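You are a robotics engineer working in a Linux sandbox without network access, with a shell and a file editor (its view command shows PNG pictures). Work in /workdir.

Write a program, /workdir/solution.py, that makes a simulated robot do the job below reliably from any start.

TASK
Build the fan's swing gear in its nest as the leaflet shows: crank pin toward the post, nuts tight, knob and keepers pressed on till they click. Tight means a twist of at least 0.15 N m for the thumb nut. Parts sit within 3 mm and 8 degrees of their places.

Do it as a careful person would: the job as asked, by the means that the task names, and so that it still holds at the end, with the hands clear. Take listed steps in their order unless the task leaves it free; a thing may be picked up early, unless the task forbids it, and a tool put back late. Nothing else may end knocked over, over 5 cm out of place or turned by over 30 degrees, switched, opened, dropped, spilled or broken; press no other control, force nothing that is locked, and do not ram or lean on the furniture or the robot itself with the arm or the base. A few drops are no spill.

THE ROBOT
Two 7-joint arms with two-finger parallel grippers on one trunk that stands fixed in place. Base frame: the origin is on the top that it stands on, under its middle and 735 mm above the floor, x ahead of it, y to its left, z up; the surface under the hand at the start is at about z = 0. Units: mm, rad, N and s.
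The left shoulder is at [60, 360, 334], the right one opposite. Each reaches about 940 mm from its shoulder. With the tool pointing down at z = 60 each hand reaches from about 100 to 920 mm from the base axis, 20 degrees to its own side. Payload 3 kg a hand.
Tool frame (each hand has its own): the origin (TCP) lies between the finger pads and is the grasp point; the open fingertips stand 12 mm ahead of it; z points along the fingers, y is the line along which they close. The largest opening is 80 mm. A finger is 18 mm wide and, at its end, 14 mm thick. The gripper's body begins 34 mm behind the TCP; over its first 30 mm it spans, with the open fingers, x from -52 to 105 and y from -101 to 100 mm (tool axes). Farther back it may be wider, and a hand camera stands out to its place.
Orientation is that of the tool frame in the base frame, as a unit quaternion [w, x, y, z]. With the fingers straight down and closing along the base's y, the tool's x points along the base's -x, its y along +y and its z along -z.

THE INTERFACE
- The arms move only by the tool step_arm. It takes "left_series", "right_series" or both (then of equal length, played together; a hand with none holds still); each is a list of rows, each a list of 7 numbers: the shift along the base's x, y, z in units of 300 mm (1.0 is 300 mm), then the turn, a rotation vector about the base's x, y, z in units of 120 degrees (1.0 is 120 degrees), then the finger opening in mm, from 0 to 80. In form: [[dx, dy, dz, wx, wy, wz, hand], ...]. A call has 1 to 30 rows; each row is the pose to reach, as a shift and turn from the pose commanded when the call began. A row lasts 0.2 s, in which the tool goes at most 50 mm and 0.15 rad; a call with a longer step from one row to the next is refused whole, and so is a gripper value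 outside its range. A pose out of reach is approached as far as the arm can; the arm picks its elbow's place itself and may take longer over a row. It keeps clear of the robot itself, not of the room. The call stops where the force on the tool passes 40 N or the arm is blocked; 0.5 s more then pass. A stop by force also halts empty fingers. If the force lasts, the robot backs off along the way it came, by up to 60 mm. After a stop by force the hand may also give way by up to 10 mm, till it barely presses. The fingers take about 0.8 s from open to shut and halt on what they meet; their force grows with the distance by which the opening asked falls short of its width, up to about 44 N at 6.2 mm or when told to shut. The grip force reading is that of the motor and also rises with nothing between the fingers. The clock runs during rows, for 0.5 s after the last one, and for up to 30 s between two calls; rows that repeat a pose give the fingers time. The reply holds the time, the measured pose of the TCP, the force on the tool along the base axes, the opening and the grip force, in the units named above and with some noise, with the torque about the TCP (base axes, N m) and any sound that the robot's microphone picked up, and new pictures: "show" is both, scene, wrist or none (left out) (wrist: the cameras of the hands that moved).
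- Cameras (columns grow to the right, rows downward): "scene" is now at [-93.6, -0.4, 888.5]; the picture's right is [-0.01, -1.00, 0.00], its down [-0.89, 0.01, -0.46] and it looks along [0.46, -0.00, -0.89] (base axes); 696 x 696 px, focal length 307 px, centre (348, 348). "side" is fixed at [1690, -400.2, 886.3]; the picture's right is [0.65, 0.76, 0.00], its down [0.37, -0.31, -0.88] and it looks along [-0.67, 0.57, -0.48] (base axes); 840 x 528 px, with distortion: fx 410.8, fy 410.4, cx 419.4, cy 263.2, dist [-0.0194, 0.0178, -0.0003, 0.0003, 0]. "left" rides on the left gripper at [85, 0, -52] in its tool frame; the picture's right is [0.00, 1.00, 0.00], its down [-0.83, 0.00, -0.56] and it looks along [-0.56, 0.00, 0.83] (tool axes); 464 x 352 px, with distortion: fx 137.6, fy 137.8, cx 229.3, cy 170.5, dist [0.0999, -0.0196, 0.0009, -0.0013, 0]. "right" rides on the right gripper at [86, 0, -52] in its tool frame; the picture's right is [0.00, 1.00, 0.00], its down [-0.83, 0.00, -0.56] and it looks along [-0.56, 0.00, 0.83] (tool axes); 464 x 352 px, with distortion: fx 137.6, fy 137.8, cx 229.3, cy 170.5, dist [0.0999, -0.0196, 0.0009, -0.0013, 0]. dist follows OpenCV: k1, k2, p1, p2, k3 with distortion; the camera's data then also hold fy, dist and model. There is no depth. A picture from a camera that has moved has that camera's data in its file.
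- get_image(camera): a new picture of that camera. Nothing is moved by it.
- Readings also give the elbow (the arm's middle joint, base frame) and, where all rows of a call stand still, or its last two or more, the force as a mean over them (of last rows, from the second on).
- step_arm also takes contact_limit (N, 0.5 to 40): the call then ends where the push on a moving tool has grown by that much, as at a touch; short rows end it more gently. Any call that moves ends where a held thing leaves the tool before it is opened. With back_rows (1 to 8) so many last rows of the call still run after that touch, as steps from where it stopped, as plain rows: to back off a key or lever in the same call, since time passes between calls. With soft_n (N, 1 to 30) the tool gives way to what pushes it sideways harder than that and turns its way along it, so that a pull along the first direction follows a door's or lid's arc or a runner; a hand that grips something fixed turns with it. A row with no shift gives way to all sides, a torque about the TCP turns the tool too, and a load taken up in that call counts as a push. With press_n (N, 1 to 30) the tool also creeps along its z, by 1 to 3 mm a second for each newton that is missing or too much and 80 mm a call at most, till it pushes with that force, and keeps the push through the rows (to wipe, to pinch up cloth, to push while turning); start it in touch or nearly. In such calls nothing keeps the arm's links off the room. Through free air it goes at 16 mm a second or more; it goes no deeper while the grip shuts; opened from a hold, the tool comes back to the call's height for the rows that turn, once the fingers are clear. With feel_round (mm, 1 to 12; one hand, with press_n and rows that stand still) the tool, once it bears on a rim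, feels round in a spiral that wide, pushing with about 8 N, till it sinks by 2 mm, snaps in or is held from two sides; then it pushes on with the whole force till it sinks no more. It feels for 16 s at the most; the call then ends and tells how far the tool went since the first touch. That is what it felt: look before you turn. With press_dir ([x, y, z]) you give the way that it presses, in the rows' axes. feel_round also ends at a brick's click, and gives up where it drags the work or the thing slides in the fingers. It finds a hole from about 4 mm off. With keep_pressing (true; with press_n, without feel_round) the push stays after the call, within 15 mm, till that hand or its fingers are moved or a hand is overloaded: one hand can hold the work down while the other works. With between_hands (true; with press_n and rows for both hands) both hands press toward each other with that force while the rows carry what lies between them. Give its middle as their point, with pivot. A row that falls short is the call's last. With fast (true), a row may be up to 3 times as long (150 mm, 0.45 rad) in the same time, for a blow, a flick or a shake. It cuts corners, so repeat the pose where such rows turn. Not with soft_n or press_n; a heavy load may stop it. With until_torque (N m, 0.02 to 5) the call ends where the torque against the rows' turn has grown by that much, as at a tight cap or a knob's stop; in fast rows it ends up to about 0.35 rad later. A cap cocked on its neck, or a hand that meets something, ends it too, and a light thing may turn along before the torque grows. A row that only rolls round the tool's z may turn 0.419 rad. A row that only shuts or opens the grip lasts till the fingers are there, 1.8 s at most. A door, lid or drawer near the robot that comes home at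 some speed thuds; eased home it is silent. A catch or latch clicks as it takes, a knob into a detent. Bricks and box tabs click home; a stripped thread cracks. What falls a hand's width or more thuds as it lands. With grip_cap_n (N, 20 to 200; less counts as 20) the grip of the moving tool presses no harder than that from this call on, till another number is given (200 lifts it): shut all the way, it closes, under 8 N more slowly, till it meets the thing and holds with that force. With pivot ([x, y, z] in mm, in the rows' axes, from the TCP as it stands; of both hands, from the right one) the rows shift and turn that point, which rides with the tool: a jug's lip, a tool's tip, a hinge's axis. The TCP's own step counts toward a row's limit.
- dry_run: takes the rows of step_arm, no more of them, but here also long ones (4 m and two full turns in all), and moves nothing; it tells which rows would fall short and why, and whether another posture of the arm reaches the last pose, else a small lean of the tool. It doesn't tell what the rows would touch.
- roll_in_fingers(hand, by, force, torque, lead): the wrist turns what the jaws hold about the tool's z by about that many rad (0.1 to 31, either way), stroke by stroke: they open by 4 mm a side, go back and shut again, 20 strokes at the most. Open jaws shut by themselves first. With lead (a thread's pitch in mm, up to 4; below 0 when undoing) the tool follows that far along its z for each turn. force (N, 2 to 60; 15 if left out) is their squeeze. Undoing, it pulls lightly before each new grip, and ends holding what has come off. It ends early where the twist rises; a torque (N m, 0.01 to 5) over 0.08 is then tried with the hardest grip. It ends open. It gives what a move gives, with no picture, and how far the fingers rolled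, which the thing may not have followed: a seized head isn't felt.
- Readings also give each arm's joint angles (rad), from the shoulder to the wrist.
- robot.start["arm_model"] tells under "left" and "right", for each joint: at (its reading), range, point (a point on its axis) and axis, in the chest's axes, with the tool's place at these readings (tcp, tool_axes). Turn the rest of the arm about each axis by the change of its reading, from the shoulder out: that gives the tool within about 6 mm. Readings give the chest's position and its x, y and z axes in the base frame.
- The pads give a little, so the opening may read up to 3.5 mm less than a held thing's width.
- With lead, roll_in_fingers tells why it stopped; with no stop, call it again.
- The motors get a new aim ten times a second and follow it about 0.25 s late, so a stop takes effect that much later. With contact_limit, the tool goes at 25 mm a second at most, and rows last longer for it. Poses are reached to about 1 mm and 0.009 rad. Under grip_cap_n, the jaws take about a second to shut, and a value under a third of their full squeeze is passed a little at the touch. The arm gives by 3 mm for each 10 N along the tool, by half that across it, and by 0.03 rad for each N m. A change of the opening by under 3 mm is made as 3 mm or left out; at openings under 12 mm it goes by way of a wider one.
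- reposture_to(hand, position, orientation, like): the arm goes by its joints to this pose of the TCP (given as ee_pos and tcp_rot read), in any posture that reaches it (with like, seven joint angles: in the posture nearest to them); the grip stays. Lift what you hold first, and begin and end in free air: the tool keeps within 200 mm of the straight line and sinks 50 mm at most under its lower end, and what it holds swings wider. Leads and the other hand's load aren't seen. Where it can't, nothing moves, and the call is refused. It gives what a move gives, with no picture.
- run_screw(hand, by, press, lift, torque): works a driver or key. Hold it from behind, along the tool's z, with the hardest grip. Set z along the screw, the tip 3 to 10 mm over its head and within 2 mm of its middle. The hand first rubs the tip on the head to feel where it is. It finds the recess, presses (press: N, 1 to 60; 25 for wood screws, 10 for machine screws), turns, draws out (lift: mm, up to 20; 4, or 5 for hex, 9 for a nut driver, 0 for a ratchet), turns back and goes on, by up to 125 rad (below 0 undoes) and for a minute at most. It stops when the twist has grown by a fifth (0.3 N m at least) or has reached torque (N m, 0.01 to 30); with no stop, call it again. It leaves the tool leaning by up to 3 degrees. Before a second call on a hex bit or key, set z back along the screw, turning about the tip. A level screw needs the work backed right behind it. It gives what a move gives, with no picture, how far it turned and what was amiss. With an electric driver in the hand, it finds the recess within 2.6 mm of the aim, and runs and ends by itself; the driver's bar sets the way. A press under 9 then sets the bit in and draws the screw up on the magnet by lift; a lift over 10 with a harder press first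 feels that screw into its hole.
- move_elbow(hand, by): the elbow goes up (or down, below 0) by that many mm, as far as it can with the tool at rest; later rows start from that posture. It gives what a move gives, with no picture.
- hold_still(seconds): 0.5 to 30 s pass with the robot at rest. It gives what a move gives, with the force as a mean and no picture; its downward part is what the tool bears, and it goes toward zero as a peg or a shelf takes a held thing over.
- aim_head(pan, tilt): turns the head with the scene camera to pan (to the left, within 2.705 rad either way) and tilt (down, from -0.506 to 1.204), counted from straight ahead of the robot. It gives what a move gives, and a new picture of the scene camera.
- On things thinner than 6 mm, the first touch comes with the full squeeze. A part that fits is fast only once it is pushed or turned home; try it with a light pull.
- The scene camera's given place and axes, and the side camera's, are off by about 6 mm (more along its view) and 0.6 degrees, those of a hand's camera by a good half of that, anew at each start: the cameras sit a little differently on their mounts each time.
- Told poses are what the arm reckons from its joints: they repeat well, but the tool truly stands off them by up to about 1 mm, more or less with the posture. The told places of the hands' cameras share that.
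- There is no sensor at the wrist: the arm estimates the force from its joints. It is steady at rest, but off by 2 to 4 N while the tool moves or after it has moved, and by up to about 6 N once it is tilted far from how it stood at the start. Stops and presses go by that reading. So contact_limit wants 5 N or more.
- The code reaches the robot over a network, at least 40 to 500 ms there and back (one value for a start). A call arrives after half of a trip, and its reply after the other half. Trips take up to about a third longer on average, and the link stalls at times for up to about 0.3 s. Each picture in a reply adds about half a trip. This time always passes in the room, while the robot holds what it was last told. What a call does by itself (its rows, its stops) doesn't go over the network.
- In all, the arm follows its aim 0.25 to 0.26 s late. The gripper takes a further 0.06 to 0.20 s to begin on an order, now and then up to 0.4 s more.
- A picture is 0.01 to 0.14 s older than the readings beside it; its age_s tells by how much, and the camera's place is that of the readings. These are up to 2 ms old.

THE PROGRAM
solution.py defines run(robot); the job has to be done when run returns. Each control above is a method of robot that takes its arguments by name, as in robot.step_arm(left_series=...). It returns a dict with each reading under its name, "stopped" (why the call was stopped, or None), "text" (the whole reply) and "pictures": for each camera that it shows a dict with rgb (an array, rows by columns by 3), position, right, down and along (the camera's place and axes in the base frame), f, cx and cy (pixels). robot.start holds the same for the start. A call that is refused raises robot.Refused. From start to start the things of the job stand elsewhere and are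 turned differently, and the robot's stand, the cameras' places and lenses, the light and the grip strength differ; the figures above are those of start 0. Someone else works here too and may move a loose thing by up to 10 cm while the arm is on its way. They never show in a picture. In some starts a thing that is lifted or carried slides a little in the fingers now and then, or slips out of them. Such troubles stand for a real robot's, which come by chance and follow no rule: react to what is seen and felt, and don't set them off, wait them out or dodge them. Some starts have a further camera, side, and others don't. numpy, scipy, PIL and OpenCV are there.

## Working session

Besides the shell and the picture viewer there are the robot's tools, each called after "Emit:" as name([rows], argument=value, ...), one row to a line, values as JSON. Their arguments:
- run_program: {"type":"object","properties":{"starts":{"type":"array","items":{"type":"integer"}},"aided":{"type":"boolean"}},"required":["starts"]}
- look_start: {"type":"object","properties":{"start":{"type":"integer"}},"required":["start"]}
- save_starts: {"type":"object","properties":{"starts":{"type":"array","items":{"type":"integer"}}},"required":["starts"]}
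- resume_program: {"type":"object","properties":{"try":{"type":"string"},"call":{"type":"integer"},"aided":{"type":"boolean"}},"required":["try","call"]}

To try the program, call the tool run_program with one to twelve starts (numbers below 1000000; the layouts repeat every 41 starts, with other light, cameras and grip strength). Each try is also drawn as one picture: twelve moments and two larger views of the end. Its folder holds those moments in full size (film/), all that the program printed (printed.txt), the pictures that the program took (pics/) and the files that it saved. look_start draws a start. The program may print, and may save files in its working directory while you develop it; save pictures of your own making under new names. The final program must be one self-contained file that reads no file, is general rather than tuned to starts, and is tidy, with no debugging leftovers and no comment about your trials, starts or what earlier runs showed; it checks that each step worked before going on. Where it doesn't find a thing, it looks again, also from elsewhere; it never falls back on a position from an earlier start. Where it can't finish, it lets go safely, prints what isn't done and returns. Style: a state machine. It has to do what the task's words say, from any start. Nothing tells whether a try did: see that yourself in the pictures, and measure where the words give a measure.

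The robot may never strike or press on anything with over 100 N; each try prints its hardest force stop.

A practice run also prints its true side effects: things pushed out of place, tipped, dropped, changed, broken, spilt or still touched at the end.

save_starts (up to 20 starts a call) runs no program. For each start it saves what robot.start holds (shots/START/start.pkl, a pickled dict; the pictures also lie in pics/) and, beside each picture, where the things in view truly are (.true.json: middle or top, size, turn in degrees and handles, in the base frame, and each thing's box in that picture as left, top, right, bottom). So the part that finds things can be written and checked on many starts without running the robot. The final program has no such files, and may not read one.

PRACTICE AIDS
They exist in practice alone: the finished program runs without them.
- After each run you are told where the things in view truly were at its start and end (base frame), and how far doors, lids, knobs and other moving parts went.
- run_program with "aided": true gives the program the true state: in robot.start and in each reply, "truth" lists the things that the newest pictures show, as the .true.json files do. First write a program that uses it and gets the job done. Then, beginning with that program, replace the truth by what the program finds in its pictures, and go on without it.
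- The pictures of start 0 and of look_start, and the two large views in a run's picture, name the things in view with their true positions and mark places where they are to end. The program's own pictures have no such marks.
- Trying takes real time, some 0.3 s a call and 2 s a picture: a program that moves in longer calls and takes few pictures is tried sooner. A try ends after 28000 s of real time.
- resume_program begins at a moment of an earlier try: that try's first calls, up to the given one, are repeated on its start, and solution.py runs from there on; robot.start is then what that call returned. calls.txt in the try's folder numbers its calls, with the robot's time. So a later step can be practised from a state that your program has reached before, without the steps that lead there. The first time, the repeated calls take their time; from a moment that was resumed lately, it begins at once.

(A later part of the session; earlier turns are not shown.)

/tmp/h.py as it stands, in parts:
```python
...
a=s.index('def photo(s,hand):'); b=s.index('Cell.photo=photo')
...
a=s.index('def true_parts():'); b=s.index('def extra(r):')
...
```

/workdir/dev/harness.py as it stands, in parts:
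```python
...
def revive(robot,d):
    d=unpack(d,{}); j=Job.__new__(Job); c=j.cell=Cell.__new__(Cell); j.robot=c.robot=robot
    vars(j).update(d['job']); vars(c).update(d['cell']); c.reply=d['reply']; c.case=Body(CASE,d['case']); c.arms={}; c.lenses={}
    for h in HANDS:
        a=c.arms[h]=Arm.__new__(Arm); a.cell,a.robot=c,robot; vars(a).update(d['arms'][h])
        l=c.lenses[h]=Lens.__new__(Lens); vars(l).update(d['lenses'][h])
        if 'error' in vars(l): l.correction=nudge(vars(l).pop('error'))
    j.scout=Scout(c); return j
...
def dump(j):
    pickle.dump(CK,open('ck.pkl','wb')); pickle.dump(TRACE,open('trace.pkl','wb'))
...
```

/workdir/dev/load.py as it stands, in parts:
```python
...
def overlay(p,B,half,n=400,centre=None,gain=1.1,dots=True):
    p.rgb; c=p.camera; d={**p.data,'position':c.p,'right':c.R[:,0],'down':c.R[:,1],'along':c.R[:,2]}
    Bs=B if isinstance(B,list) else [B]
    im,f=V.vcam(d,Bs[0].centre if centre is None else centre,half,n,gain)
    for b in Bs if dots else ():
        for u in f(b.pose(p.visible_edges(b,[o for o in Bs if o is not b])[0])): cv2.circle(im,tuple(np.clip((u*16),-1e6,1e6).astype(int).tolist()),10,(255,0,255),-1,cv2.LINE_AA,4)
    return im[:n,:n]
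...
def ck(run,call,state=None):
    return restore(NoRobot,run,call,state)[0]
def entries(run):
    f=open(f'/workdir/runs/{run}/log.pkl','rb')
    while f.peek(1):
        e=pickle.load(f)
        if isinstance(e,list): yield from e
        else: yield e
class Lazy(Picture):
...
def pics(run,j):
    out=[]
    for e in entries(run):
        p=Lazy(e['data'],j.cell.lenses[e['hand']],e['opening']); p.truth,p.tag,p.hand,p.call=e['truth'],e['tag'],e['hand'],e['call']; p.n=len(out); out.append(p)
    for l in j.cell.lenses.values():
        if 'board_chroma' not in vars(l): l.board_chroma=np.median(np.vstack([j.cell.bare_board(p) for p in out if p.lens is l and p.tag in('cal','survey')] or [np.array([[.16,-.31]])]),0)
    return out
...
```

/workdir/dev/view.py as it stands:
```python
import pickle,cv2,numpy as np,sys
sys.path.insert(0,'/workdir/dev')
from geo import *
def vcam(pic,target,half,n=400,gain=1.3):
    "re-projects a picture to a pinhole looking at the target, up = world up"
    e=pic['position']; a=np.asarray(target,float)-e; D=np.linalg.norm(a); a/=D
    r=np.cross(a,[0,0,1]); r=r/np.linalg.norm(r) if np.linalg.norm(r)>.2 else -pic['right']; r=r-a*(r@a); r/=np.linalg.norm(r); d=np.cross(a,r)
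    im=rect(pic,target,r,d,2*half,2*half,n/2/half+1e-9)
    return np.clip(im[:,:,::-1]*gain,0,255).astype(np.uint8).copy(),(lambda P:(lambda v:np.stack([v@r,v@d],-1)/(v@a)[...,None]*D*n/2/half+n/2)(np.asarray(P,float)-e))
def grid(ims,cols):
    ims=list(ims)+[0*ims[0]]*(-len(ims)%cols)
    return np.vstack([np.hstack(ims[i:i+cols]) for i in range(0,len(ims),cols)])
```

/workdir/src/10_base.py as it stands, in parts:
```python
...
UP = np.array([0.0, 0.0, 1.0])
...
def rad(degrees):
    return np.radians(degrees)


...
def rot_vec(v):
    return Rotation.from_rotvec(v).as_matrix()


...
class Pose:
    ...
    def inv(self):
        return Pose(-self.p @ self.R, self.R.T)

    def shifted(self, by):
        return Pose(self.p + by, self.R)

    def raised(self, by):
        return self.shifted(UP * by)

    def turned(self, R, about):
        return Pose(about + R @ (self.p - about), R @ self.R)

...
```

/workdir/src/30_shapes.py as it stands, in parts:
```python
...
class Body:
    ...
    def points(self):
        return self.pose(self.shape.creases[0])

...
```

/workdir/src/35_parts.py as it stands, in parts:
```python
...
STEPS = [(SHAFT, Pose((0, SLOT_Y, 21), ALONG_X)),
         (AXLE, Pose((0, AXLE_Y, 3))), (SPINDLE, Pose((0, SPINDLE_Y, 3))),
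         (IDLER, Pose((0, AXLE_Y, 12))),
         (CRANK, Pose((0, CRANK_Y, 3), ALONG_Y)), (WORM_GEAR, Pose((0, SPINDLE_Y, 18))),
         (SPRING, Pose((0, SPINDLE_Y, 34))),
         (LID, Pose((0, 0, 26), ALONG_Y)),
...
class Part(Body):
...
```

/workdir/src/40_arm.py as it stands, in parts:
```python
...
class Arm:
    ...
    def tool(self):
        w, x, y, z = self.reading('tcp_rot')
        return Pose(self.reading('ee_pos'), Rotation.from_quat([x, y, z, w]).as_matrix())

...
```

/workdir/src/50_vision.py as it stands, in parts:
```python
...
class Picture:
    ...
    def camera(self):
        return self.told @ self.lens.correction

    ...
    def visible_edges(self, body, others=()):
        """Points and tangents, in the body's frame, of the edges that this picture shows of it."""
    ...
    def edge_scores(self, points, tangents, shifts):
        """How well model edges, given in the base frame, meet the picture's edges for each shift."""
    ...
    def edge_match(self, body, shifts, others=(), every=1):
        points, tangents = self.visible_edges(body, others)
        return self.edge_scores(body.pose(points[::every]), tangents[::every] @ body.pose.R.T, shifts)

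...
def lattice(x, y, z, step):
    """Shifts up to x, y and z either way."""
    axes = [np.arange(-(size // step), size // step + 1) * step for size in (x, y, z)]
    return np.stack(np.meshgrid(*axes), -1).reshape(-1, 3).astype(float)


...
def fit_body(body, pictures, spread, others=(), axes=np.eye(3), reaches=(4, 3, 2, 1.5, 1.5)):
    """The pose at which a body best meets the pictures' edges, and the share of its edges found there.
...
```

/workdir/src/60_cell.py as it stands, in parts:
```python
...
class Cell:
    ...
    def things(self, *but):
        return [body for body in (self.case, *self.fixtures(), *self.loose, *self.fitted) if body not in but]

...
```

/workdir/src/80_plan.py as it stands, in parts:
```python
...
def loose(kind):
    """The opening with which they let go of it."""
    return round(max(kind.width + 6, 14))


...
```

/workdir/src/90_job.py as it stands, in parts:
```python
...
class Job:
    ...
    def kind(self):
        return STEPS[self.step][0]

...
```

```bash
cd /workdir && cat > /tmp/hand_data.py <<'E'
exec(open('/workdir/dev/load.py').read())
out=[]
for f in sorted(glob.glob('/workdir/runs/021_*/ck.pkl')):
    run=f.split('/')[3]; C=pickle.load(open(f,'rb')); E=[e for e in entries(run) if e['tag'].endswith(('align','grip'))]
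    seen=set()
    for k in sorted(C):
        if k[2]=='align' and k[1] not in seen:
            seen.add(k[1])
            e=[e for e in E if e['call']>k[0] and e['tag'].endswith('align')][0]
            g=[e for e in E if e['call']<=k[0] and e['tag'].endswith('grip')][-1]
            out.append((run,k,C[k],e,g))
pickle.dump(out,open('/tmp/hand.pkl','wb')); print(len(out))
E
python3 /tmp/hand_data.py
cat > /tmp/hand_view.py <<'E'
exec(open('/workdir/dev/load.py').read())
D=pickle.load(open('/tmp/hand.pkl','rb')); ims=[]
for run,k,s,e,g in D:
    if run=='021_start1' or (run=='021_start2' and k[1]==3):
        j=revive(NoRobot,s); p=Lazy(e['data'],j.cell.lenses[e['hand']],e['opening']); part=Part(j.kind,p.tool@j.held)
        ims.append(overlay(p,part,max(25,part.shape.radius+8),300))
cv2.imwrite('/tmp/a.png',np.vstack([np.hstack(ims[i:i+5]) for i in (0,5,10)])[...,::-1])
E
python3 /tmp/hand_view.py
```

```text
111
```

View /tmp/a.png

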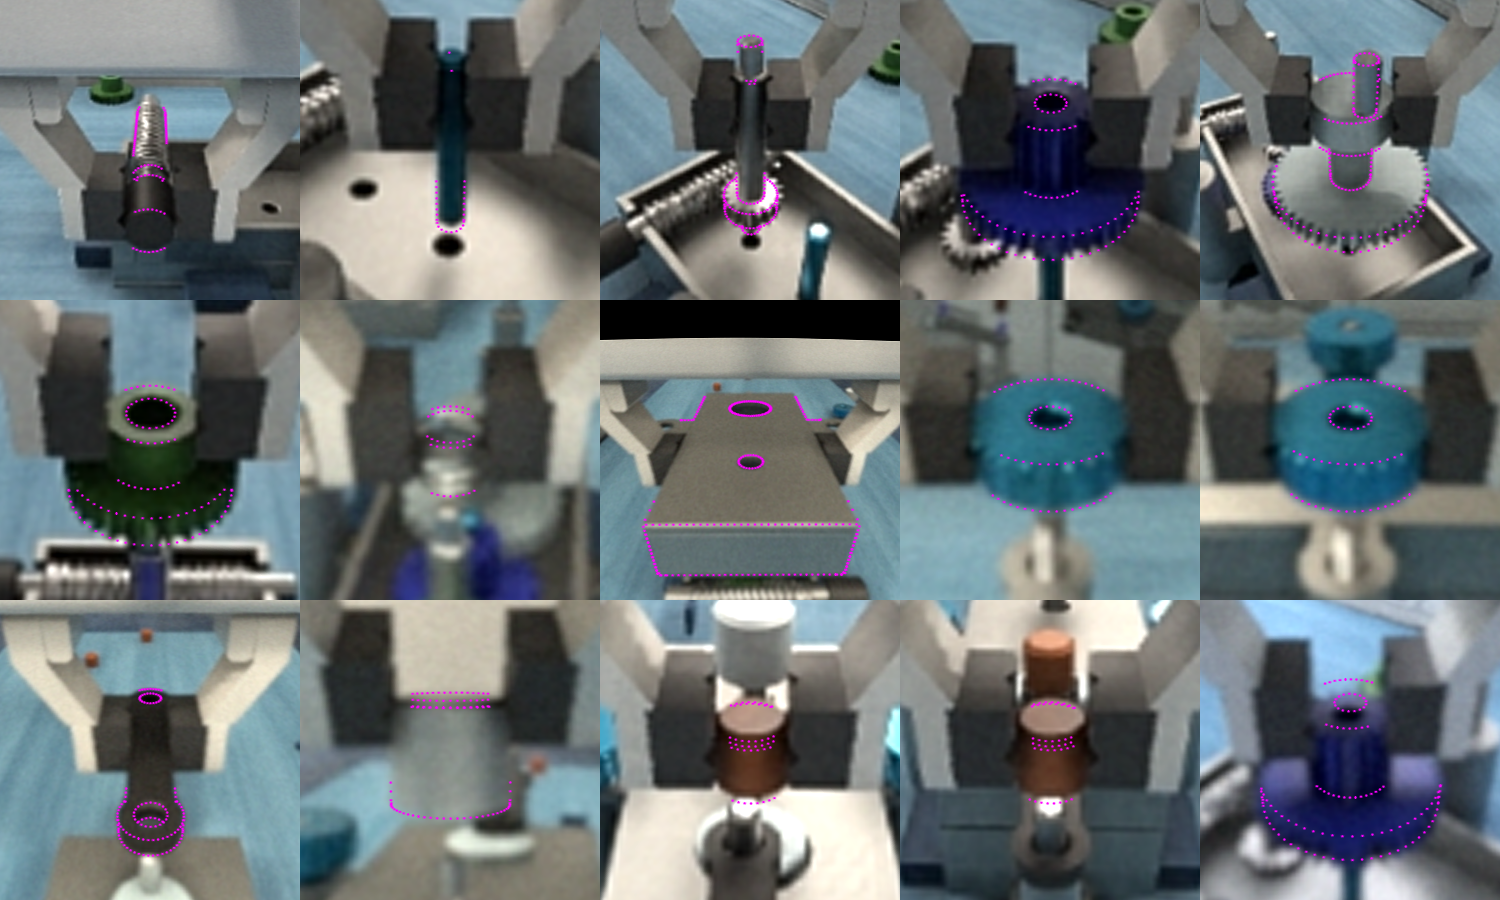

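```bash
cd /workdir && cat > /tmp/slide.py <<'E'
exec(open('/workdir/dev/load.py').read())
D=pickle.load(open('/tmp/hand.pkl','rb'))
def slid(picture,part):
    pivot,pinch=part.pose(part.kind.grip),picture.tool.R[:,1]
    drops=np.arange(-2,12.1,0.5); shifts=-UP*drops[:,None]; found=[]
    for swing in rad(np.arange(-30,31,3)):
        pose=part.pose.turned(rot_vec(pinch*swing),pivot); b=Part(part.kind,pose)
        pts,tan=picture.visible_edges(b)
        sc=picture.edge_scores(pose(pts),tan@pose.R.T,shifts)/max(len(pts),1)
        sc=sc-SW*abs(swing)-DW*np.abs(drops)
        found.append((sc.max(),swing,drops[sc.argmax()],sc[4]))
    b=max(found); return b[0]-found[10][3],b[1],b[2],found[10][3]
SW,DW=0.2,0.004
rng=np.random.default_rng(0); R=defaultdict(list)
for run,k,s,e,g in D:
    j=revive(NoRobot,s); p=Lazy(e['data'],j.cell.lenses[e['hand']],e['opening']); part=Part(j.kind,p.tool@j.held)
    t=time.time(); r=slid(p,part); o='%s: g%.2f sw%.0f d%.1f n%.2f'%(run[9:],r[0],np.degrees(r[1]),r[2],r[3])
    for d,sw in((3,0),(6,0),(2,10),(0,-8)):
        q=Part(j.kind,part.pose.turned(rot_vec(-p.tool.R[:,1]*rad(sw)),part.pose(j.kind.grip)).raised(d)); r=slid(p,q)
        o+=' | g%.2f %+.0f %+.1f'%(r[0],np.degrees(r[1])-sw,r[2]-d)
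    R[j.kind.name].append(o)
for k,v in R.items():
    print(k); print('\n'.join('   '+x for x in v))
print(time.time()-t)
E
python3 /tmp/slide.py
```

```text
worm shaft
   0: g0.01 sw0 d-2.0 n0.25 | g0.01 +0 -2.0 | g0.08 +3 -3.0 | g0.09 -1 -1.0 | g0.16 -1 -0.5
   1: g0.00 sw0 d0.0 n0.33 | g0.06 +0 -0.5 | g0.05 +6 -6.0 | g0.10 +2 -1.0 | g0.16 -1 +0.0
   10: g0.02 sw0 d0.5 n0.21 | g0.13 +0 +0.5 | g0.19 +0 +0.5 | g0.20 +2 -0.5 | g0.12 +2 +0.0
   11: g0.00 sw0 d0.0 n0.34 | g0.12 +0 +0.0 | g0.17 +6 -6.5 | g0.23 +2 -2.0 | g0.15 +2 -2.0
   2: g0.00 sw0 d0.0 n0.28 | g0.13 +0 +0.0 | g0.22 +0 +0.0 | g0.18 +2 +0.0 | g0.17 +2 +0.0
   3: g0.00 sw0 d0.0 n0.25 | g0.09 +3 -2.5 | g0.16 +6 -6.0 | g0.22 +2 -1.5 | g0.15 +2 -0.5
   4: g0.01 sw3 d0.5 n0.05 | g0.07 +30 -3.5 | g0.05 +6 -3.0 | g0.05 -13 +1.0 | g0.00 +8 +0.0
   5: g0.00 sw0 d0.0 n0.31 | g0.10 +0 +0.0 | g0.09 +3 -0.5 | g0.12 +2 +0.0 | g0.14 +2 +0.0
   7: g0.00 sw0 d0.0 n0.33 | g0.10 +0 +0.0 | g0.14 +0 +0.0 | g0.14 -1 +0.0 | g0.17 +2 -0.5
   8: g0.00 sw0 d0.0 n0.26 | g0.10 +0 +0.0 | g0.23 +6 -7.5 | g0.27 +2 -2.0 | g0.18 +2 -2.0
idler axle
   0: g0.10 sw-6 d0.5 n0.52 | g0.01 -3 -1.0 | g0.13 -3 -1.0 | g0.11 -10 +3.0 | g0.20 -4 +0.0
   1: g0.14 sw-3 d-1.0 n0.48 | g0.03 -3 -1.5 | g0.25 -3 -1.5 | g0.18 -4 -1.0 | g0.25 -4 -0.5
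   10: g0.02 sw-3 d0.5 n0.56 | g0.09 -3 +0.5 | g0.21 +0 -0.5 | g0.14 -7 +2.5 | g0.26 -1 +0.0
   11: g0.08 sw-3 d-1.0 n0.53 | g0.07 -3 -1.0 | g0.25 -3 -1.0 | g0.14 -1 -1.5 | g0.31 -4 +0.0
   2: g0.01 sw-6 d2.5 n0.57 | g0.13 -3 +0.5 | g0.27 -6 +2.0 | g0.20 -7 +2.5 | g0.18 -4 +1.5
   3: g0.03 sw-3 d0.0 n0.58 | g0.08 +0 -1.0 | g0.24 +0 -1.0 | g0.17 -1 -1.0 | g0.23 -1 +0.0
   4: g0.15 sw6 d2.0 n0.46 | g0.18 +9 -1.0 | g0.28 +9 -1.0 | g0.55 +11 -1.5 | g0.01 +8 +1.0
   5: g0.08 sw-3 d0.0 n0.56 | g0.06 +0 -1.0 | g0.27 +0 -1.0 | g0.18 -4 +0.0 | g0.26 -4 +0.0
   7: g0.07 sw-3 d-0.5 n0.55 | g0.06 -3 -1.0 | g0.24 -3 -1.0 | g0.15 -4 -0.5 | g0.18 -4 -0.5
   8: g0.04 sw-3 d0.0 n0.51 | g0.07 +0 -1.5 | g0.22 +0 -1.5 | g0.12 -10 +4.0 | g0.13 -1 -0.5
clutch spindle
   0: g0.00 sw0 d0.0 n0.35 | g0.12 +0 +0.0 | g0.20 +0 +0.0 | g0.14 -1 -0.5 | g0.19 -1 +0.0
   1: g0.01 sw-3 d0.0 n0.35 | g0.13 -3 +0.0 | g0.19 +0 -0.5 | g0.09 -1 +0.0 | g0.23 -1 +0.0
   10: g0.01 sw-3 d0.5 n0.32 | g0.14 +0 +0.0 | g0.21 -3 +0.5 | g0.19 -1 +0.0 | g0.19 -1 +0.0
   11: g0.00 sw0 d0.0 n0.33 | g0.12 +0 +0.0 | g0.15 +0 +0.5 | g0.11 -1 +0.0 | g0.19 -1 +0.5
   2: g0.05 sw-3 d1.0 n0.30 | g0.16 -3 +1.0 | g0.18 -3 +1.0 | g0.25 -4 +1.0 | g0.14 -1 +1.0
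   3: g0.03 sw-3 d-0.5 n0.31 | g0.09 -3 -0.5 | g0.14 -3 -0.5 | g0.04 -1 -0.5 | g0.22 -1 -0.5
   4: g0.00 sw0 d0.5 n0.27 | g0.16 +0 +0.5 | g0.17 +0 +0.0 | g0.13 -1 +0.5 | g0.12 -1 +0.5
   5: g0.02 sw-3 d1.0 n0.36 | g0.15 -3 +1.0 | g0.20 +0 +0.5 | g0.23 -1 +1.0 | g0.19 -1 +1.0
   7: g0.04 sw-3 d0.0 n0.36 | g0.13 -3 +0.0 | g0.19 -3 +0.0 | g0.10 -4 +0.5 | g0.23 -4 +0.5
   8: g0.02 sw-3 d0.0 n0.28 | g0.14 -3 +0.0 | g0.17 -3 +0.0 | g0.13 -4 +0.5 | g0.21 -1 +0.5
idler gear
   0: g0.00 sw3 d0.0 n0.14 | g0.14 +0 -0.5 | g0.31 +0 -0.5 | g0.15 -4 +0.0 | g0.00 +5 +0.0
   1: g0.00 sw0 d-0.5 n0.25 | g0.23 +0 -0.5 | g0.35 +0 -0.5 | g0.20 -1 -0.5 | g0.02 +2 -0.5
   10: g0.00 sw0 d0.0 n0.21 | g0.23 +0 +0.0 | g0.32 +0 +0.0 | g0.31 +2 +0.0 | g0.01 +5 +0.0
   11: g0.00 sw0 d0.0 n0.28 | g0.24 +0 +0.0 | g0.30 +3 +0.0 | g0.31 -1 +0.0 | g0.01 +5 +0.0
   2: g0.13 sw0 d2.5 n0.06 | g0.24 +0 +2.5 | g0.30 +0 +2.5 | g0.26 -7 +3.5 | g0.07 +8 +3.0
   3: g0.05 sw0 d-0.5 n0.12 | g0.12 +3 -0.5 | g0.27 +3 -0.5 | g0.09 +2 -0.5 | g0.03 +5 -0.5
   4: g0.03 sw0 d0.5 n0.17 | g0.20 +0 +0.5 | g0.29 +0 +0.5 | g0.27 -1 +0.5 | g0.02 +8 +0.5
   5: g0.00 sw0 d0.0 n0.14 | g0.18 +0 +0.0 | g0.27 +0 +0.0 | g0.24 -1 +0.0 | g0.00 +5 +0.0
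   7: g0.01 sw0 d-0.5 n0.15 | g0.11 -3 -0.5 | g0.25 +24 -3.0 | g0.13 -7 -0.5 | g0.01 -1 -0.5
   8: g0.02 sw0 d-0.5 n0.17 | g0.22 +0 -0.5 | g0.31 +0 -0.5 | g0.25 +2 -0.5 | g0.02 +8 -0.5
crank gear
   0: g0.01 sw0 d-0.5 n0.28 | g0.19 +0 -0.5 | g0.24 +0 -0.5 | g0.07 -1 -0.5 | g0.10 -1 -0.5
   1: g0.04 sw0 d-1.0 n0.24 | g0.13 +0 -1.0 | g0.24 +0 -1.0 | g0.07 -1 -1.0 | g0.12 -1 -1.0
   10: g0.00 sw0 d0.5 n0.29 | g0.09 +0 +0.5 | g0.15 +0 +0.5 | g0.31 -1 +0.0 | g0.14 +2 +0.0
   11: g0.00 sw0 d0.0 n0.29 | g0.24 +0 +0.0 | g0.26 +0 +0.0 | g0.08 -1 +0.0 | g0.11 +2 +0.0
   3: g0.01 sw0 d-0.5 n0.33 | g0.15 +0 -0.5 | g0.25 +0 -0.5 | g0.09 -1 -0.5 | g0.09 +2 -0.5
   4: g0.02 sw-3 d-0.5 n0.20 | g0.11 -3 -0.5 | g0.17 -3 -0.5 | g0.02 -4 -1.0 | g0.10 -1 -0.5
   5: g0.00 sw-3 d0.0 n0.21 | g0.15 -3 +0.0 | g0.19 -3 +0.0 | g0.10 -4 -0.5 | g0.10 -1 +0.0
   7: g0.08 sw3 d-1.0 n0.20 | g0.09 +3 -1.0 | g0.20 +3 -1.0 | g0.09 +2 -1.0 | g0.11 +2 -1.0
   8: g0.11 sw3 d-1.0 n0.22 | g0.18 +3 -1.0 | g0.29 +3 -1.0 | g0.15 +2 -1.0 | g0.13 +2 -1.0
worm gear
   0: g0.00 sw0 d0.0 n0.43 | g0.22 +0 +0.0 | g0.52 +0 -0.5 | g0.12 -4 -0.5 | g0.00 +5 +0.0
   1: g0.00 sw0 d0.0 n0.34 | g0.26 +0 +0.0 | g0.53 +0 -0.5 | g0.20 -4 -0.5 | g0.00 +8 +0.0
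   10: g0.02 sw0 d0.5 n0.36 | g0.35 +0 +0.5 | g0.55 +0 +0.5 | g0.29 -1 +0.5 | g0.01 +2 +0.5
   11: g0.01 sw3 d0.5 n0.23 | g0.28 +3 +0.5 | g0.43 +3 +0.5 | g0.24 -4 +0.5 | g0.00 +8 +0.0
   3: g0.00 sw0 d0.5 n0.18 | g0.24 +3 +0.0 | g0.39 +0 +0.0 | g0.19 -1 +0.0 | g0.00 +8 +0.0
   4: g0.00 sw0 d0.0 n0.38 | g0.28 +0 -0.5 | g0.55 +0 -0.5 | g0.20 -4 -0.5 | g0.00 +2 +0.0
   5: g0.00 sw0 d0.0 n0.41 | g0.32 +0 +0.0 | g0.57 +0 +0.0 | g0.20 -1 +0.0 | g0.00 +5 +0.0
   7: g0.00 sw0 d0.0 n0.40 | g0.23 +0 -0.5 | g0.55 +0 -0.5 | g0.13 -4 +0.0 | g0.01 -1 +0.0
   8: g0.03 sw3 d-0.5 n0.17 | g0.19 +3 -0.5 | g0.39 +3 -0.5 | g0.11 -1 -0.5 | g0.01 +5 -0.5
clutch spring
   0: g0.13 sw0 d3.5 n0.05 | g0.29 +0 +3.5 | g0.22 +0 +3.5 | g0.27 -7 +3.5 | g0.16 +8 +2.0
   1: g0.25 sw30 d0.5 n-0.04 | g0.24 +30 +0.5 | g0.30 +27 +0.5 | g0.27 -7 +3.5 | g0.26 +29 +0.5
   10: g0.15 sw-9 d5.5 n-0.00 | g0.17 +30 -4.5 | g0.26 +30 -4.5 | g0.13 -10 +5.5 | g0.16 +23 +8.5
   11: g0.15 sw30 d-1.5 n0.13 | g0.42 +30 -1.5 | g0.19 +30 -1.5 | g0.21 -10 +3.5 | g0.17 +29 -1.5
   3: g0.18 sw0 d8.5 n-0.04 | g0.14 -3 +9.0 | g0.26 +30 -0.5 | g0.21 -10 +8.5 | g0.26 +35 +0.0
   4: g0.19 sw3 d8.5 n-0.07 | g0.17 +3 +8.5 | g0.20 +30 +5.5 | g0.23 -16 +10.0 | g0.24 +8 +8.5
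   5: g0.13 sw0 d-1.5 n-0.14 | g0.18 +18 -3.0 | g0.21 +18 -3.0 | g0.12 +17 -3.0 | g0.12 +11 -2.0
   7: g0.08 sw0 d5.5 n-0.14 | g0.03 +0 -4.0 | g0.15 +0 -4.0 | g0.05 -10 +10.0 | g0.08 +20 +1.0
   8: g0.23 sw3 d10.0 n0.01 | g0.17 +0 +9.0 | g0.22 +30 +0.5 | g0.29 +2 +10.0 | g0.23 +5 +10.0
lid
   0: g0.00 sw0 d0.0 n0.43 | g0.47 +0 +0.0 | g0.48 +0 +0.0 | g0.30 -1 +0.0 | g0.53 -1 +0.0
   1: g0.01 sw0 d0.5 n0.48 | g0.56 +0 +0.5 | g0.56 +0 +0.5 | g0.39 -1 +0.5 | g0.59 -1 +1.0
   10: g0.00 sw0 d0.0 n0.44 | g0.43 +0 +0.0 | g0.54 +0 +0.0 | g0.50 -1 -0.5 | g0.46 -1 -0.5
   11: g0.00 sw0 d0.0 n0.46 | g0.46 +0 +0.0 | g0.56 +0 +0.0 | g0.51 -1 -0.5 | g0.48 -1 -0.5
   3: g0.00 sw0 d0.0 n0.39 | g0.40 +0 +0.0 | g0.48 +0 +0.0 | g0.45 -1 -0.5 | g0.41 -1 -0.5
   4: g0.00 sw0 d0.0 n0.43 | g0.47 +0 -0.5 | g0.49 +0 -0.5 | g0.30 +2 -0.5 | g0.48 +2 -0.5
   5: g0.00 sw0 d0.0 n0.39 | g0.54 +0 +0.0 | g0.49 +0 +0.0 | g0.26 -1 +0.0 | g0.56 -1 +0.0
   7: g0.00 sw0 d0.0 n0.46 | g0.49 +0 -0.5 | g0.50 +0 -0.5 | g0.33 -1 +0.0 | g0.52 -1 +0.0
   8: g0.11 sw0 d-1.0 n0.36 | g0.43 +0 -1.0 | g0.53 +0 -1.0 | g0.40 -1 -0.5 | g0.44 -1 -0.5
thumb nut
   0: g0.00 sw0 d0.0 n0.41 | g0.58 +0 +0.0 | g0.53 +0 +0.0 | g0.30 -1 +0.0 | g0.11 +2 +0.0
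   1: g0.00 sw0 d0.0 n0.41 | g0.56 +0 +0.0 | g0.52 +0 +0.0 | g0.28 -1 +0.0 | g0.11 +2 +0.0
   1: g0.03 sw0 d0.5 n0.36 | g0.54 +0 +0.5 | g0.47 +0 +0.5 | g0.27 -1 +0.5 | g0.08 +2 +0.5
   10: g0.00 sw0 d0.0 n0.41 | g0.61 +0 +0.0 | g0.52 +0 +0.0 | g0.28 -1 +0.0 | g0.19 -1 +0.0
   10: g0.08 sw0 d0.5 n0.30 | g0.59 +0 +0.5 | g0.47 +0 +0.5 | g0.35 -1 +1.0 | g0.19 +2 +0.5
   11: g0.00 sw0 d0.0 n0.49 | g0.63 +0 +0.0 | g0.58 +0 +0.0 | g0.30 -1 +0.0 | g0.20 +2 +0.0
   11: g0.00 sw0 d0.0 n0.47 | g0.68 +0 +0.0 | g0.54 +0 +0.0 | g0.33 -1 +0.0 | g0.21 +2 +0.0
   3: g0.00 sw0 d0.0 n0.42 | g0.56 +0 +0.0 | g0.52 +0 +0.0 | g0.29 -1 +0.0 | g0.14 +2 +0.0
   4: g0.00 sw0 d0.5 n0.42 | g0.64 +0 +0.5 | g0.53 +0 +0.5 | g0.38 +2 +0.5 | g0.12 +2 +0.5
   5: g0.00 sw0 d0.0 n0.41 | g0.61 +0 +0.0 | g0.57 +0 +0.0 | g0.35 -1 +0.0 | g0.21 +2 +0.0
   5: g0.00 sw0 d0.0 n0.39 | g0.50 +0 +0.0 | g0.46 +0 +0.0 | g0.20 -1 -0.5 | g0.10 +2 +0.0
   7: g0.03 sw0 d-0.5 n0.30 | g0.43 +0 -0.5 | g0.46 +0 -0.5 | g0.17 +2 -0.5 | g0.12 +2 -0.5
   7: g0.00 sw0 d0.0 n0.31 | g0.32 +0 -0.5 | g0.44 +0 -0.5 | g0.13 -1 -0.5 | g0.06 +2 -0.5
   8: g0.01 sw0 d-0.5 n0.42 | g0.61 +0 -0.5 | g0.58 +0 -0.5 | g0.27 -1 -0.5 | g0.16 +2 -0.5
   8: g0.00 sw0 d0.0 n0.44 | g0.57 +0 +0.0 | g0.56 +0 +0.0 | g0.22 -1 +0.0 | g0.16 +2 +0.0
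link
   1: g0.00 sw0 d0.0 n0.35 | g0.26 +0 -0.5 | g0.35 +0 -0.5 | g0.15 -1 +0.0 | g0.32 -1 +0.0
   10: g0.01 sw0 d-0.5 n0.34 | g0.28 +0 -0.5 | g0.36 +0 -0.5 | g0.20 -1 -0.5 | g0.35 -1 -0.5
   11: g0.00 sw0 d0.0 n0.35 | g0.23 +0 -0.5 | g0.36 +0 -0.5 | g0.18 -1 -0.5 | g0.33 -1 -0.5
   5: g0.00 sw0 d0.0 n0.31 | g0.24 +0 +0.0 | g0.34 +0 +0.0 | g0.17 -1 +0.0 | g0.27 -1 +0.0
   8: g0.06 sw0 d-0.5 n0.30 | g0.26 +0 -1.0 | g0.36 +0 -0.5 | g0.24 -1 -1.0 | g0.34 -1 -1.0
pull knob
   1: g0.10 sw3 d-1.0 n0.25 | g0.51 +3 -1.0 | g0.66 +9 +0.0 | g0.19 +2 -0.5 | g0.09 +5 -0.5
   10: g0.04 sw15 d1.0 n0.10 | g0.31 +15 +1.0 | g0.39 +15 +2.0 | g0.10 +5 -0.5 | g0.00 +8 +0.0
   11: g0.02 sw3 d-0.5 n0.11 | g0.36 +3 -0.5 | g0.14 +3 -0.5 | g0.22 +2 -0.5 | g0.07 +2 -0.5
   5: g0.09 sw3 d-1.0 n0.15 | g0.34 +3 -1.0 | g0.38 +3 -1.0 | g0.35 +2 -1.0 | g0.10 +5 -1.0
   8: g0.15 sw6 d-1.5 n0.17 | g0.37 +6 -1.5 | g0.41 +6 -1.5 | g0.39 +5 -1.5 | g0.26 +5 -1.5
keeper
   1: g0.28 sw9 d-1.0 n0.14 | g0.21 +9 -1.0 | g0.65 +9 -1.0 | g0.24 +8 -1.0 | g0.19 +8 -1.0
   1: g0.32 sw3 d-1.5 n0.18 | g0.35 +3 -1.5 | g0.75 +3 -1.5 | g0.37 +8 -1.0 | g0.26 +8 -1.0
   10: g0.08 sw6 d0.0 n0.34 | g0.58 +6 +0.0 | g0.54 +12 +0.5 | g0.21 +5 +0.0 | g0.00 +8 +0.0
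   10: g0.25 sw3 d-1.0 n0.23 | g0.44 +3 -1.0 | g0.44 +3 -1.0 | g0.38 +5 -1.0 | g0.21 +8 -1.0
   11: g0.06 sw6 d-1.0 n0.21 | g0.35 +6 -1.0 | g0.33 +6 -1.0 | g0.25 -13 -0.5 | g0.12 +8 -1.0
   11: g0.16 sw6 d-0.5 n0.28 | g0.51 +6 -0.5 | g0.31 +9 -0.5 | g0.36 +8 -0.5 | g0.12 +8 -0.5
   5: g0.03 sw-6 d0.0 n0.21 | g0.26 -3 +0.0 | g0.40 -3 +0.0 | g0.25 -10 +0.0 | g0.13 -4 +0.0
   5: g0.19 sw6 d-0.5 n0.29 | g0.48 +6 -0.5 | g0.68 +6 -0.5 | g0.34 +8 -0.5 | g0.11 +8 -0.5
   8: g0.05 sw0 d-0.5 n0.20 | g0.26 +0 -0.5 | g0.43 +0 -0.5 | g0.21 -7 -0.5 | g0.14 +5 -1.0
   8: g0.28 sw6 d-1.0 n0.14 | g0.45 +6 -1.0 | g0.46 +6 -1.0 | g0.32 +2 -1.0 | g0.23 +8 -1.0
0.23084712028503418
```

```bash
cd /workdir && cat > /tmp/nutview.py <<'E'
exec(open('/workdir/dev/load.py').read())
F=pickle.load(open('/tmp/nuts.pkl','rb')); ims=[]
for (s,xy),snap in F.items():
    run=f'020_start{s}'; j=revive(NoRobot,snap); c=j.cell; P=[p for p in pics(run,j) if p.tag=='inspect thumb nut']
    part=c.loose[-1]; pp=sorted(P,key=lambda p:np.linalg.norm(p.camera.p[:2]-xy))[:2]
    print(s,c.board.p,np.degrees(c.board.yaw).round(1),'in board',c.board.inv()(part.centre),part.pose.axis,part.points[:,2].min())
    ims.append(np.vstack([overlay(p,part,45,300) for p in pp]))
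cv2.imwrite('/tmp/a.png',np.hstack(ims))
E
python3 /tmp/nutview.py; grep -n "imwrite\|BGR" dev/view.py
```

```text
1 [360.06 -49.91  11.59] 0.1 in board [-159.27 -429.1    -2.42] [-0.01 -0.51  0.86] 0.5274114059997661
3 [360.27  49.52  12.23] -0.1 in board [-167.58 -311.01    0.28] [-0.83  0.01  0.55] 0.6190520023976092
9 [310.62  50.09  12.06] 0.1 in board [-170.17 -155.91   -2.19] [-0.52  0.05  0.85] 1.1355517310756786
9 [310.62  50.09  12.06] 0.1 in board [ -79.08 -432.72    1.35] [ 0.05 -1.   -0.06] 0.41975821764979315
15 [ 360.1  -100.21   11.46] -0.0 in board [-180.46 -188.38    1.45] [-0.99  0.   -0.13] -0.44107391813542485
```

View /tmp/a.png

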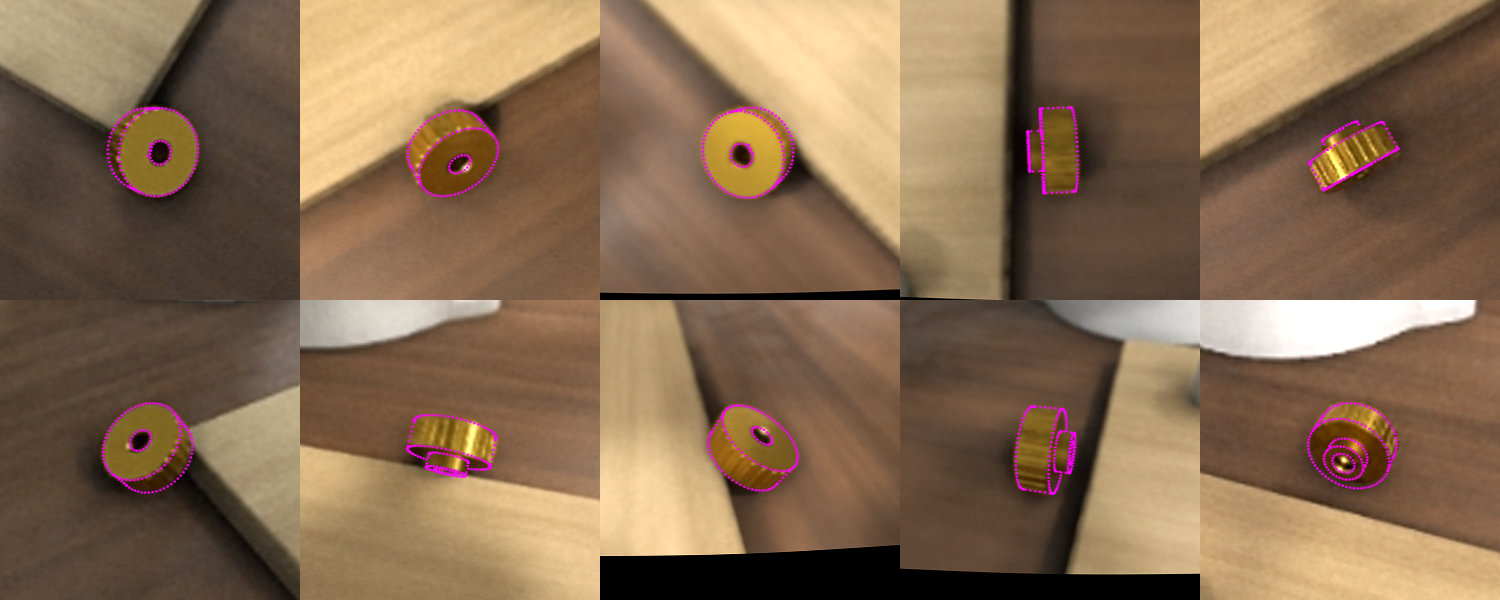

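```bash
cd /workdir && cat > /tmp/stops.py <<'E'
import pickle,sys,glob,re,collections,numpy as np
C=collections.Counter(); ex={}
for f in sorted(sum([glob.glob(f'/workdir/runs/{r}*/trace.pkl') for r in sys.argv[1:]],[])):
    for n,name,k,r in pickle.load(open(f,'rb')):
        s=r if isinstance(r,str) else r.get('stopped')
        if s:
            key=(name,re.sub(r'-?[\d.]+','#',s)[:70]); C[key]+=1; ex.setdefault(key,(f.split('/')[3],n,s[:260]))
for k,v in C.most_common(): print(v,k[0],ex[k])
E
python3 /tmp/stops.py 020 021; grep -h TROUBLE runs/021*/dev.txt | cut -c1-90 | sort | uniq -c; python3 - <<'E'
import pickle
T=pickle.load(open('/workdir/runs/021_start1/trace.pkl','rb'))
for n,name,k,r in T:
    if not isinstance(r,str) and (name=='roll_in_fingers' or 'heard' in r.get('text','')): print(n,name,{a:b for a,b in r.items() if not a.startswith(('left_','right_','truth','text','chest','head'))})
E
```

```text
56 step_arm ('021_start0', 292, "stopped in row 23 (left hand): the force on the tool changed by as much as was asked; the commanded pose now lies on the row's line, as far along as the tool got")
46 step_arm ('021_start0', 140, "stopped in row 12 (right hand): the force on the tool changed by as much as was asked; the commanded pose now lies on the row's line, as far along as the tool got")
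33 reposture_to ('020_start0', 152, 'refused it found no way there; nothing moved')
14 step_arm ('021_start0', 163, 'stopped in row 3 (right hand): it sank and bears again, or is held from two sides; the commanded pose is now the measured one')
11 roll_in_fingers ('021_start1', 369, 'the twist at the wrist rose to the torque asked for')
8 step_arm ('021_start10', 394, 'stopped in row 3 (left hand): it sank and bears again, or is held from two sides; the commanded pose is now the measured one')
4 step_arm ('021_start8', 517, 'stopped in row 3 (right hand): the force on the tool passed its limit at 41 N (the readings are from after the stop); the commanded pose is now the measured one')
1 reposture_to ('020_start6', 33, 'stopped (right hand): the arm was blocked (forearm on something outside); the commanded pose is now the measured one')
      1   TROUBLE no grip on the worm gear
      1   TROUBLE the idler axle is not where it was
      4   TROUBLE the idler gear does not go in
      3   TROUBLE the keeper does not click
      1   TROUBLE the left arm did not get through: out of reach
      3   TROUBLE the left arm did not get through: stopped in row 2 (left hand): the force on the
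      1   TROUBLE the lid does not go in
      4   TROUBLE the nut does not get tight
      9   TROUBLE the thumb nut does not go in
      1   TROUBLE the worm gear is not where it was
367 roll_in_fingers {'stopped': None, 'time_s': 752.3, 'fingers rolled': 20.595, 'strokes': 7}
368 roll_in_fingers {'stopped': None, 'time_s': 815.2, 'fingers rolled': 15.708, 'strokes': 6}
369 roll_in_fingers {'stopped': 'the twist at the wrist rose to the torque asked for', 'time_s': 849.3, 'fingers rolled': 1.937, 'strokes': 4}
420 roll_in_fingers {'stopped': None, 'time_s': 1016.9, 'fingers rolled': 20.769, 'strokes': 7}
421 roll_in_fingers {'stopped': None, 'time_s': 1078.3, 'fingers rolled': 15.708, 'strokes': 6}
422 roll_in_fingers {'stopped': 'the twist at the wrist rose to the torque asked for', 'time_s': 1126.6, 'fingers rolled': 5.603, 'strokes': 6}
480 step_arm {'stopped': None, 'time_s': 1255.0, "left joints allow a turn about the tool's z of": [4.189, -4.189], 'heard': 'snap'}
507 step_arm {'stopped': None, 'time_s': 1306.4, "right joints allow a turn about the tool's z of": [3.665, -3.665], 'heard': 'snap'}
538 step_arm {'stopped': None, 'time_s': 1362.9, "right joints allow a turn about the tool's z of": [3.84, -2.793], 'heard': 'snap'}
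```

```bash
cd /workdir && cat > /tmp/ver_data.py <<'E'
exec(open('/workdir/dev/load.py').read())
out=[]
for f in sorted(glob.glob('/workdir/runs/021_*/ck.pkl')):
    run=f.split('/')[3]; C=pickle.load(open(f,'rb')); E=[e for e in entries(run) if e['tag'].endswith('verify')]
    for k in sorted(C):
        if k[2]=='verify': out.append((run,k,C[k],[e for e in E if e['call']>k[0]][:2]))
pickle.dump(out,open('/tmp/ver.pkl','wb')); print(len(out))
E
python3 /tmp/ver_data.py
cat > /tmp/ver.py <<'E'
exec(open('/workdir/dev/load.py').read())
D=pickle.load(open('/tmp/ver.pkl','rb')); R=defaultdict(lambda:defaultdict(list))
def check(part,P,others):
    shifts=lattice(3,3,8,1)+4*UP
    sc=sum(p.edge_match(part,shifts,others,2) for p in P); s=shifts[sc.argmax()]
    pose,sup=fit_body(Part(part.kind,part.pose.shifted(s)),P,(1,1,1,0.03,0.03,0.03*(part.kind.fits is not None)),others,reaches=(2.5,2,1.5,1.5))
    d=pose(part.shape.centre)-part.centre
    pose0,sup0=fit_body(part,P,(1,1,1,0.03,0.03,0.03*(part.kind.fits is not None)),others,reaches=(2.5,2,1.5,1.5))
    return '%2.0f/%2.0f(%.0f,%.0f)'%(sup0*100,sup*100,np.hypot(*d[:2]),d[2])
for run,k,s,E in D:
    j=revive(NoRobot,s); P=[Lazy(e['data'],j.cell.lenses[e['hand']],e['opening']) for e in E]; part=j.part; c=j.cell
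    R[k[1]]['ok  '].append(check(part,P,c.things(part)))
    R[k[1]]['high'].append(check(Part(part.kind,part.pose.raised(-5)),P,[]))
    if k[1]<13:
        kind,seat=STEPS[k[1]+1]; R[k[1]+1]['gone'].append(check(Part(kind,c.case.pose@seat),P,c.things()))
for k in sorted(R):
    print(STEPS[k][0].name)
    for n in sorted(R[k])[::-1]: print('  ',n,*R[k][n])
E
python3 /tmp/ver.py
```

```text
106
worm shaft
   ok   58/58(1,0) 66/66(1,1) 61/61(1,-0) 62/60(1,0) 56/55(2,-0) 57/55(1,-0) 60/60(2,-0) 58/55(1,-1) 51/49(1,-3) 55/53(1,-0)
   high 46/59(1,5) 48/67(1,5) 41/63(1,5) 51/59(1,5) 38/54(2,4) 45/56(1,4) 41/56(2,4) 41/58(1,4) 41/55(1,5) 41/55(1,5)
idler axle
   ok   98/96(1,-0) 91/91(0,0) 93/93(0,0) 94/91(1,0) 96/93(1,-0) 97/94(1,-1) 92/95(0,-1) 91/94(1,-0) 79/79(0,0) 86/79(1,-0)
   high 72/84(1,5) 71/81(0,5) 70/81(0,5) 66/78(1,6) 68/81(1,5) 70/83(1,4) 72/83(0,5) 65/75(1,5) 50/63(0,5) 51/69(1,5)
   gone 30/22(4,-4) 28/30(3,12) 18/29(2,-1) 16/25(2,5) 23/27(3,11) 27/31(1,11) 22/31(3,11) 20/27(3,11) 30/31(3,11) 16/33(2,10)
clutch spindle
   ok   50/49(1,-0) 74/74(1,0) 51/48(0,-0) 70/70(1,1) 35/36(1,-0) 52/52(0,-0) 53/53(1,-0) 44/43(1,-0) 45/44(1,-0) 45/41(1,0)
   high 41/48(1,5) 60/70(1,5) 39/47(0,5) 65/68(1,6) 30/36(1,4) 47/50(0,5) 43/54(1,5) 34/42(1,5) 37/41(1,5) 35/44(0,7)
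   gone 19/20(5,1) 27/35(5,-1) 18/22(1,-4) 30/37(2,13) 18/22(4,4) 17/26(5,-5) 18/24(5,-5) 17/18(3,-4) 15/19(1,-3) 16/19(4,5)
idler gear
   ok   62/62(0,-0) 79/79(1,0) 61/60(1,1) 71/72(1,-0) 52/48(1,-1) 60/54(1,1) 56/56(1,0) 56/55(1,1) 63/63(0,1)
   high 37/55(0,5) 49/75(1,5) 38/59(1,6) 48/69(1,5) 34/45(1,4) 40/52(0,6) 44/56(1,5) 31/53(1,6) 49/63(0,6)
   gone  9/16(5,7) 10/15(5,0)  5/ 5(4,5) 11/15(6,0)  7/15(5,3)  7/16(5,6)  4/10(5,12)  7/ 7(5,12)  7/14(6,7)  9/ 8(2,-2)
crank gear
   ok   66/68(1,0) 77/78(1,-0) 72/67(1,0) 74/73(1,-1) 77/76(0,1) 67/64(1,-0) 63/63(1,0) 76/76(0,0) 71/72(0,1)
   high 41/68(1,5) 58/78(1,5) 48/72(0,4) 51/73(1,4) 50/76(0,6) 48/62(1,5) 49/63(1,5) 51/77(0,5) 53/72(0,6)
   gone 10/18(4,12) 15/18(3,12) 12/13(3,12) 15/23(3,12) 13/19(4,12)  9/15(2,8) 10/14(3,13)  5/15(5,13) 13/16(4,13)
worm gear
   ok   46/44(1,1) 55/56(1,1) 35/35(1,1) 39/42(1,1) 47/45(0,1) 38/37(1,1) 36/38(1,2) 32/32(1,1) 49/49(0,2)
   high 21/41(1,6) 37/52(1,6) 18/33(1,6) 25/40(1,6) 28/41(0,6) 24/34(2,7) 19/33(1,6) 21/30(1,6) 27/37(2,8)
   gone 26/27(5,1) 37/36(5,-1) 25/32(4,6) 41/48(3,2) 28/26(3,-2) 28/41(3,-4) 23/28(3,8) 26/26(5,-5) 27/33(4,-1)
clutch spring
   ok   80/72(1,1) 43/63(1,1) 65/60(1,1) 77/80(1,1) 72/73(0,1) 28/46(3,1) 66/63(1,1) 75/71(1,1) 56/57(1,1)
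   high 55/66(1,6) 32/54(1,6) 52/52(1,8) 55/58(1,6) 48/63(0,6) 27/50(3,5) 45/58(1,6) 49/58(1,6) 43/51(0,6)
   gone 34/33(3,12) 44/32(3,11) 27/30(4,10) 28/40(3,11) 34/36(3,12) 32/44(3,-4) 27/29(5,7) 21/20(3,4) 32/36(3,12)
lid
   ok   85/85(1,-0) 77/77(1,0) 81/81(1,-0) 89/90(1,-0) 83/83(1,-0) 73/73(1,-0) 78/80(1,-0) 76/74(1,-0) 87/87(1,1)
   high 81/80(1,5) 71/71(1,5) 76/76(1,5) 85/85(1,5) 78/78(1,5) 68/68(1,5) 74/74(1,5) 70/69(1,5) 79/82(1,6)
   gone 28/30(0,-3) 27/33(2,-4) 24/33(1,-5) 29/38(2,-4) 22/24(2,-4) 18/29(1,-4) 21/30(1,-4) 19/18(2,12) 35/37(1,-4)
thumb nut
   ok   84/84(0,0) 83/82(0,1) 90/90(0,0) 85/85(0,1) 80/79(0,0) 68/69(0,1)
   high 32/80(0,5) 27/80(0,5) 32/88(0,5) 30/82(0,6) 27/79(0,5) 31/67(0,6)
   gone 20/34(4,-5) 19/27(3,-4) 15/27(4,-4) 25/31(3,-3) 16/25(4,-4) 15/24(4,-3) 17/19(5,-5) 17/20(4,-4) 21/29(5,-2)
thumb nut
   ok   83/82(1,0) 82/82(0,-0) 88/88(1,0) 89/89(1,1) 69/69(0,1)
   high 36/81(1,5) 27/81(0,5) 35/87(1,5) 37/88(1,6) 37/66(0,6)
   gone 18/22(3,-4) 29/39(4,-3) 30/40(3,-4) 29/26(4,-4) 27/28(4,5) 33/34(4,4)
link
   ok   75/75(2,-0) 85/85(1,1) 81/80(1,0) 83/84(1,1) 82/82(1,1)
   high 37/71(2,5) 50/78(1,6) 52/75(1,5) 49/78(1,6) 52/76(1,6)
   gone 21/26(2,-4) 16/27(3,-4) 21/36(1,-5) 21/21(4,-1) 24/35(2,-4)
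pull knob
   ok   64/64(0,1) 63/62(1,1) 67/67(0,2) 64/65(0,1) 63/64(0,2)
   high 33/64(0,6) 33/62(1,6) 31/67(0,7) 31/65(0,6) 34/64(0,7)
   gone 14/15(3,3)  9/24(4,9)  9/18(3,12) 12/22(3,9)  9/26(3,9)
keeper
   ok   60/63(1,0) 63/63(1,-0) 63/63(1,1) 54/56(0,1) 53/54(1,1)
   high 39/63(1,5) 38/63(1,5) 36/63(1,6) 30/56(0,6) 32/54(1,6)
   gone 21/41(4,-3) 23/37(1,-4) 27/46(1,-5) 21/42(0,-4) 26/48(2,-5)
keeper
   ok   66/66(1,1) 58/61(1,-0) 67/67(1,1) 56/56(1,0) 51/53(1,0)
   high 44/66(1,6) 31/61(1,5) 42/67(1,6) 31/56(1,5) 34/53(1,5)
   gone 13/28(3,-3) 12/28(3,-3) 18/40(3,-5) 15/39(4,-5) 22/41(4,-4)
```

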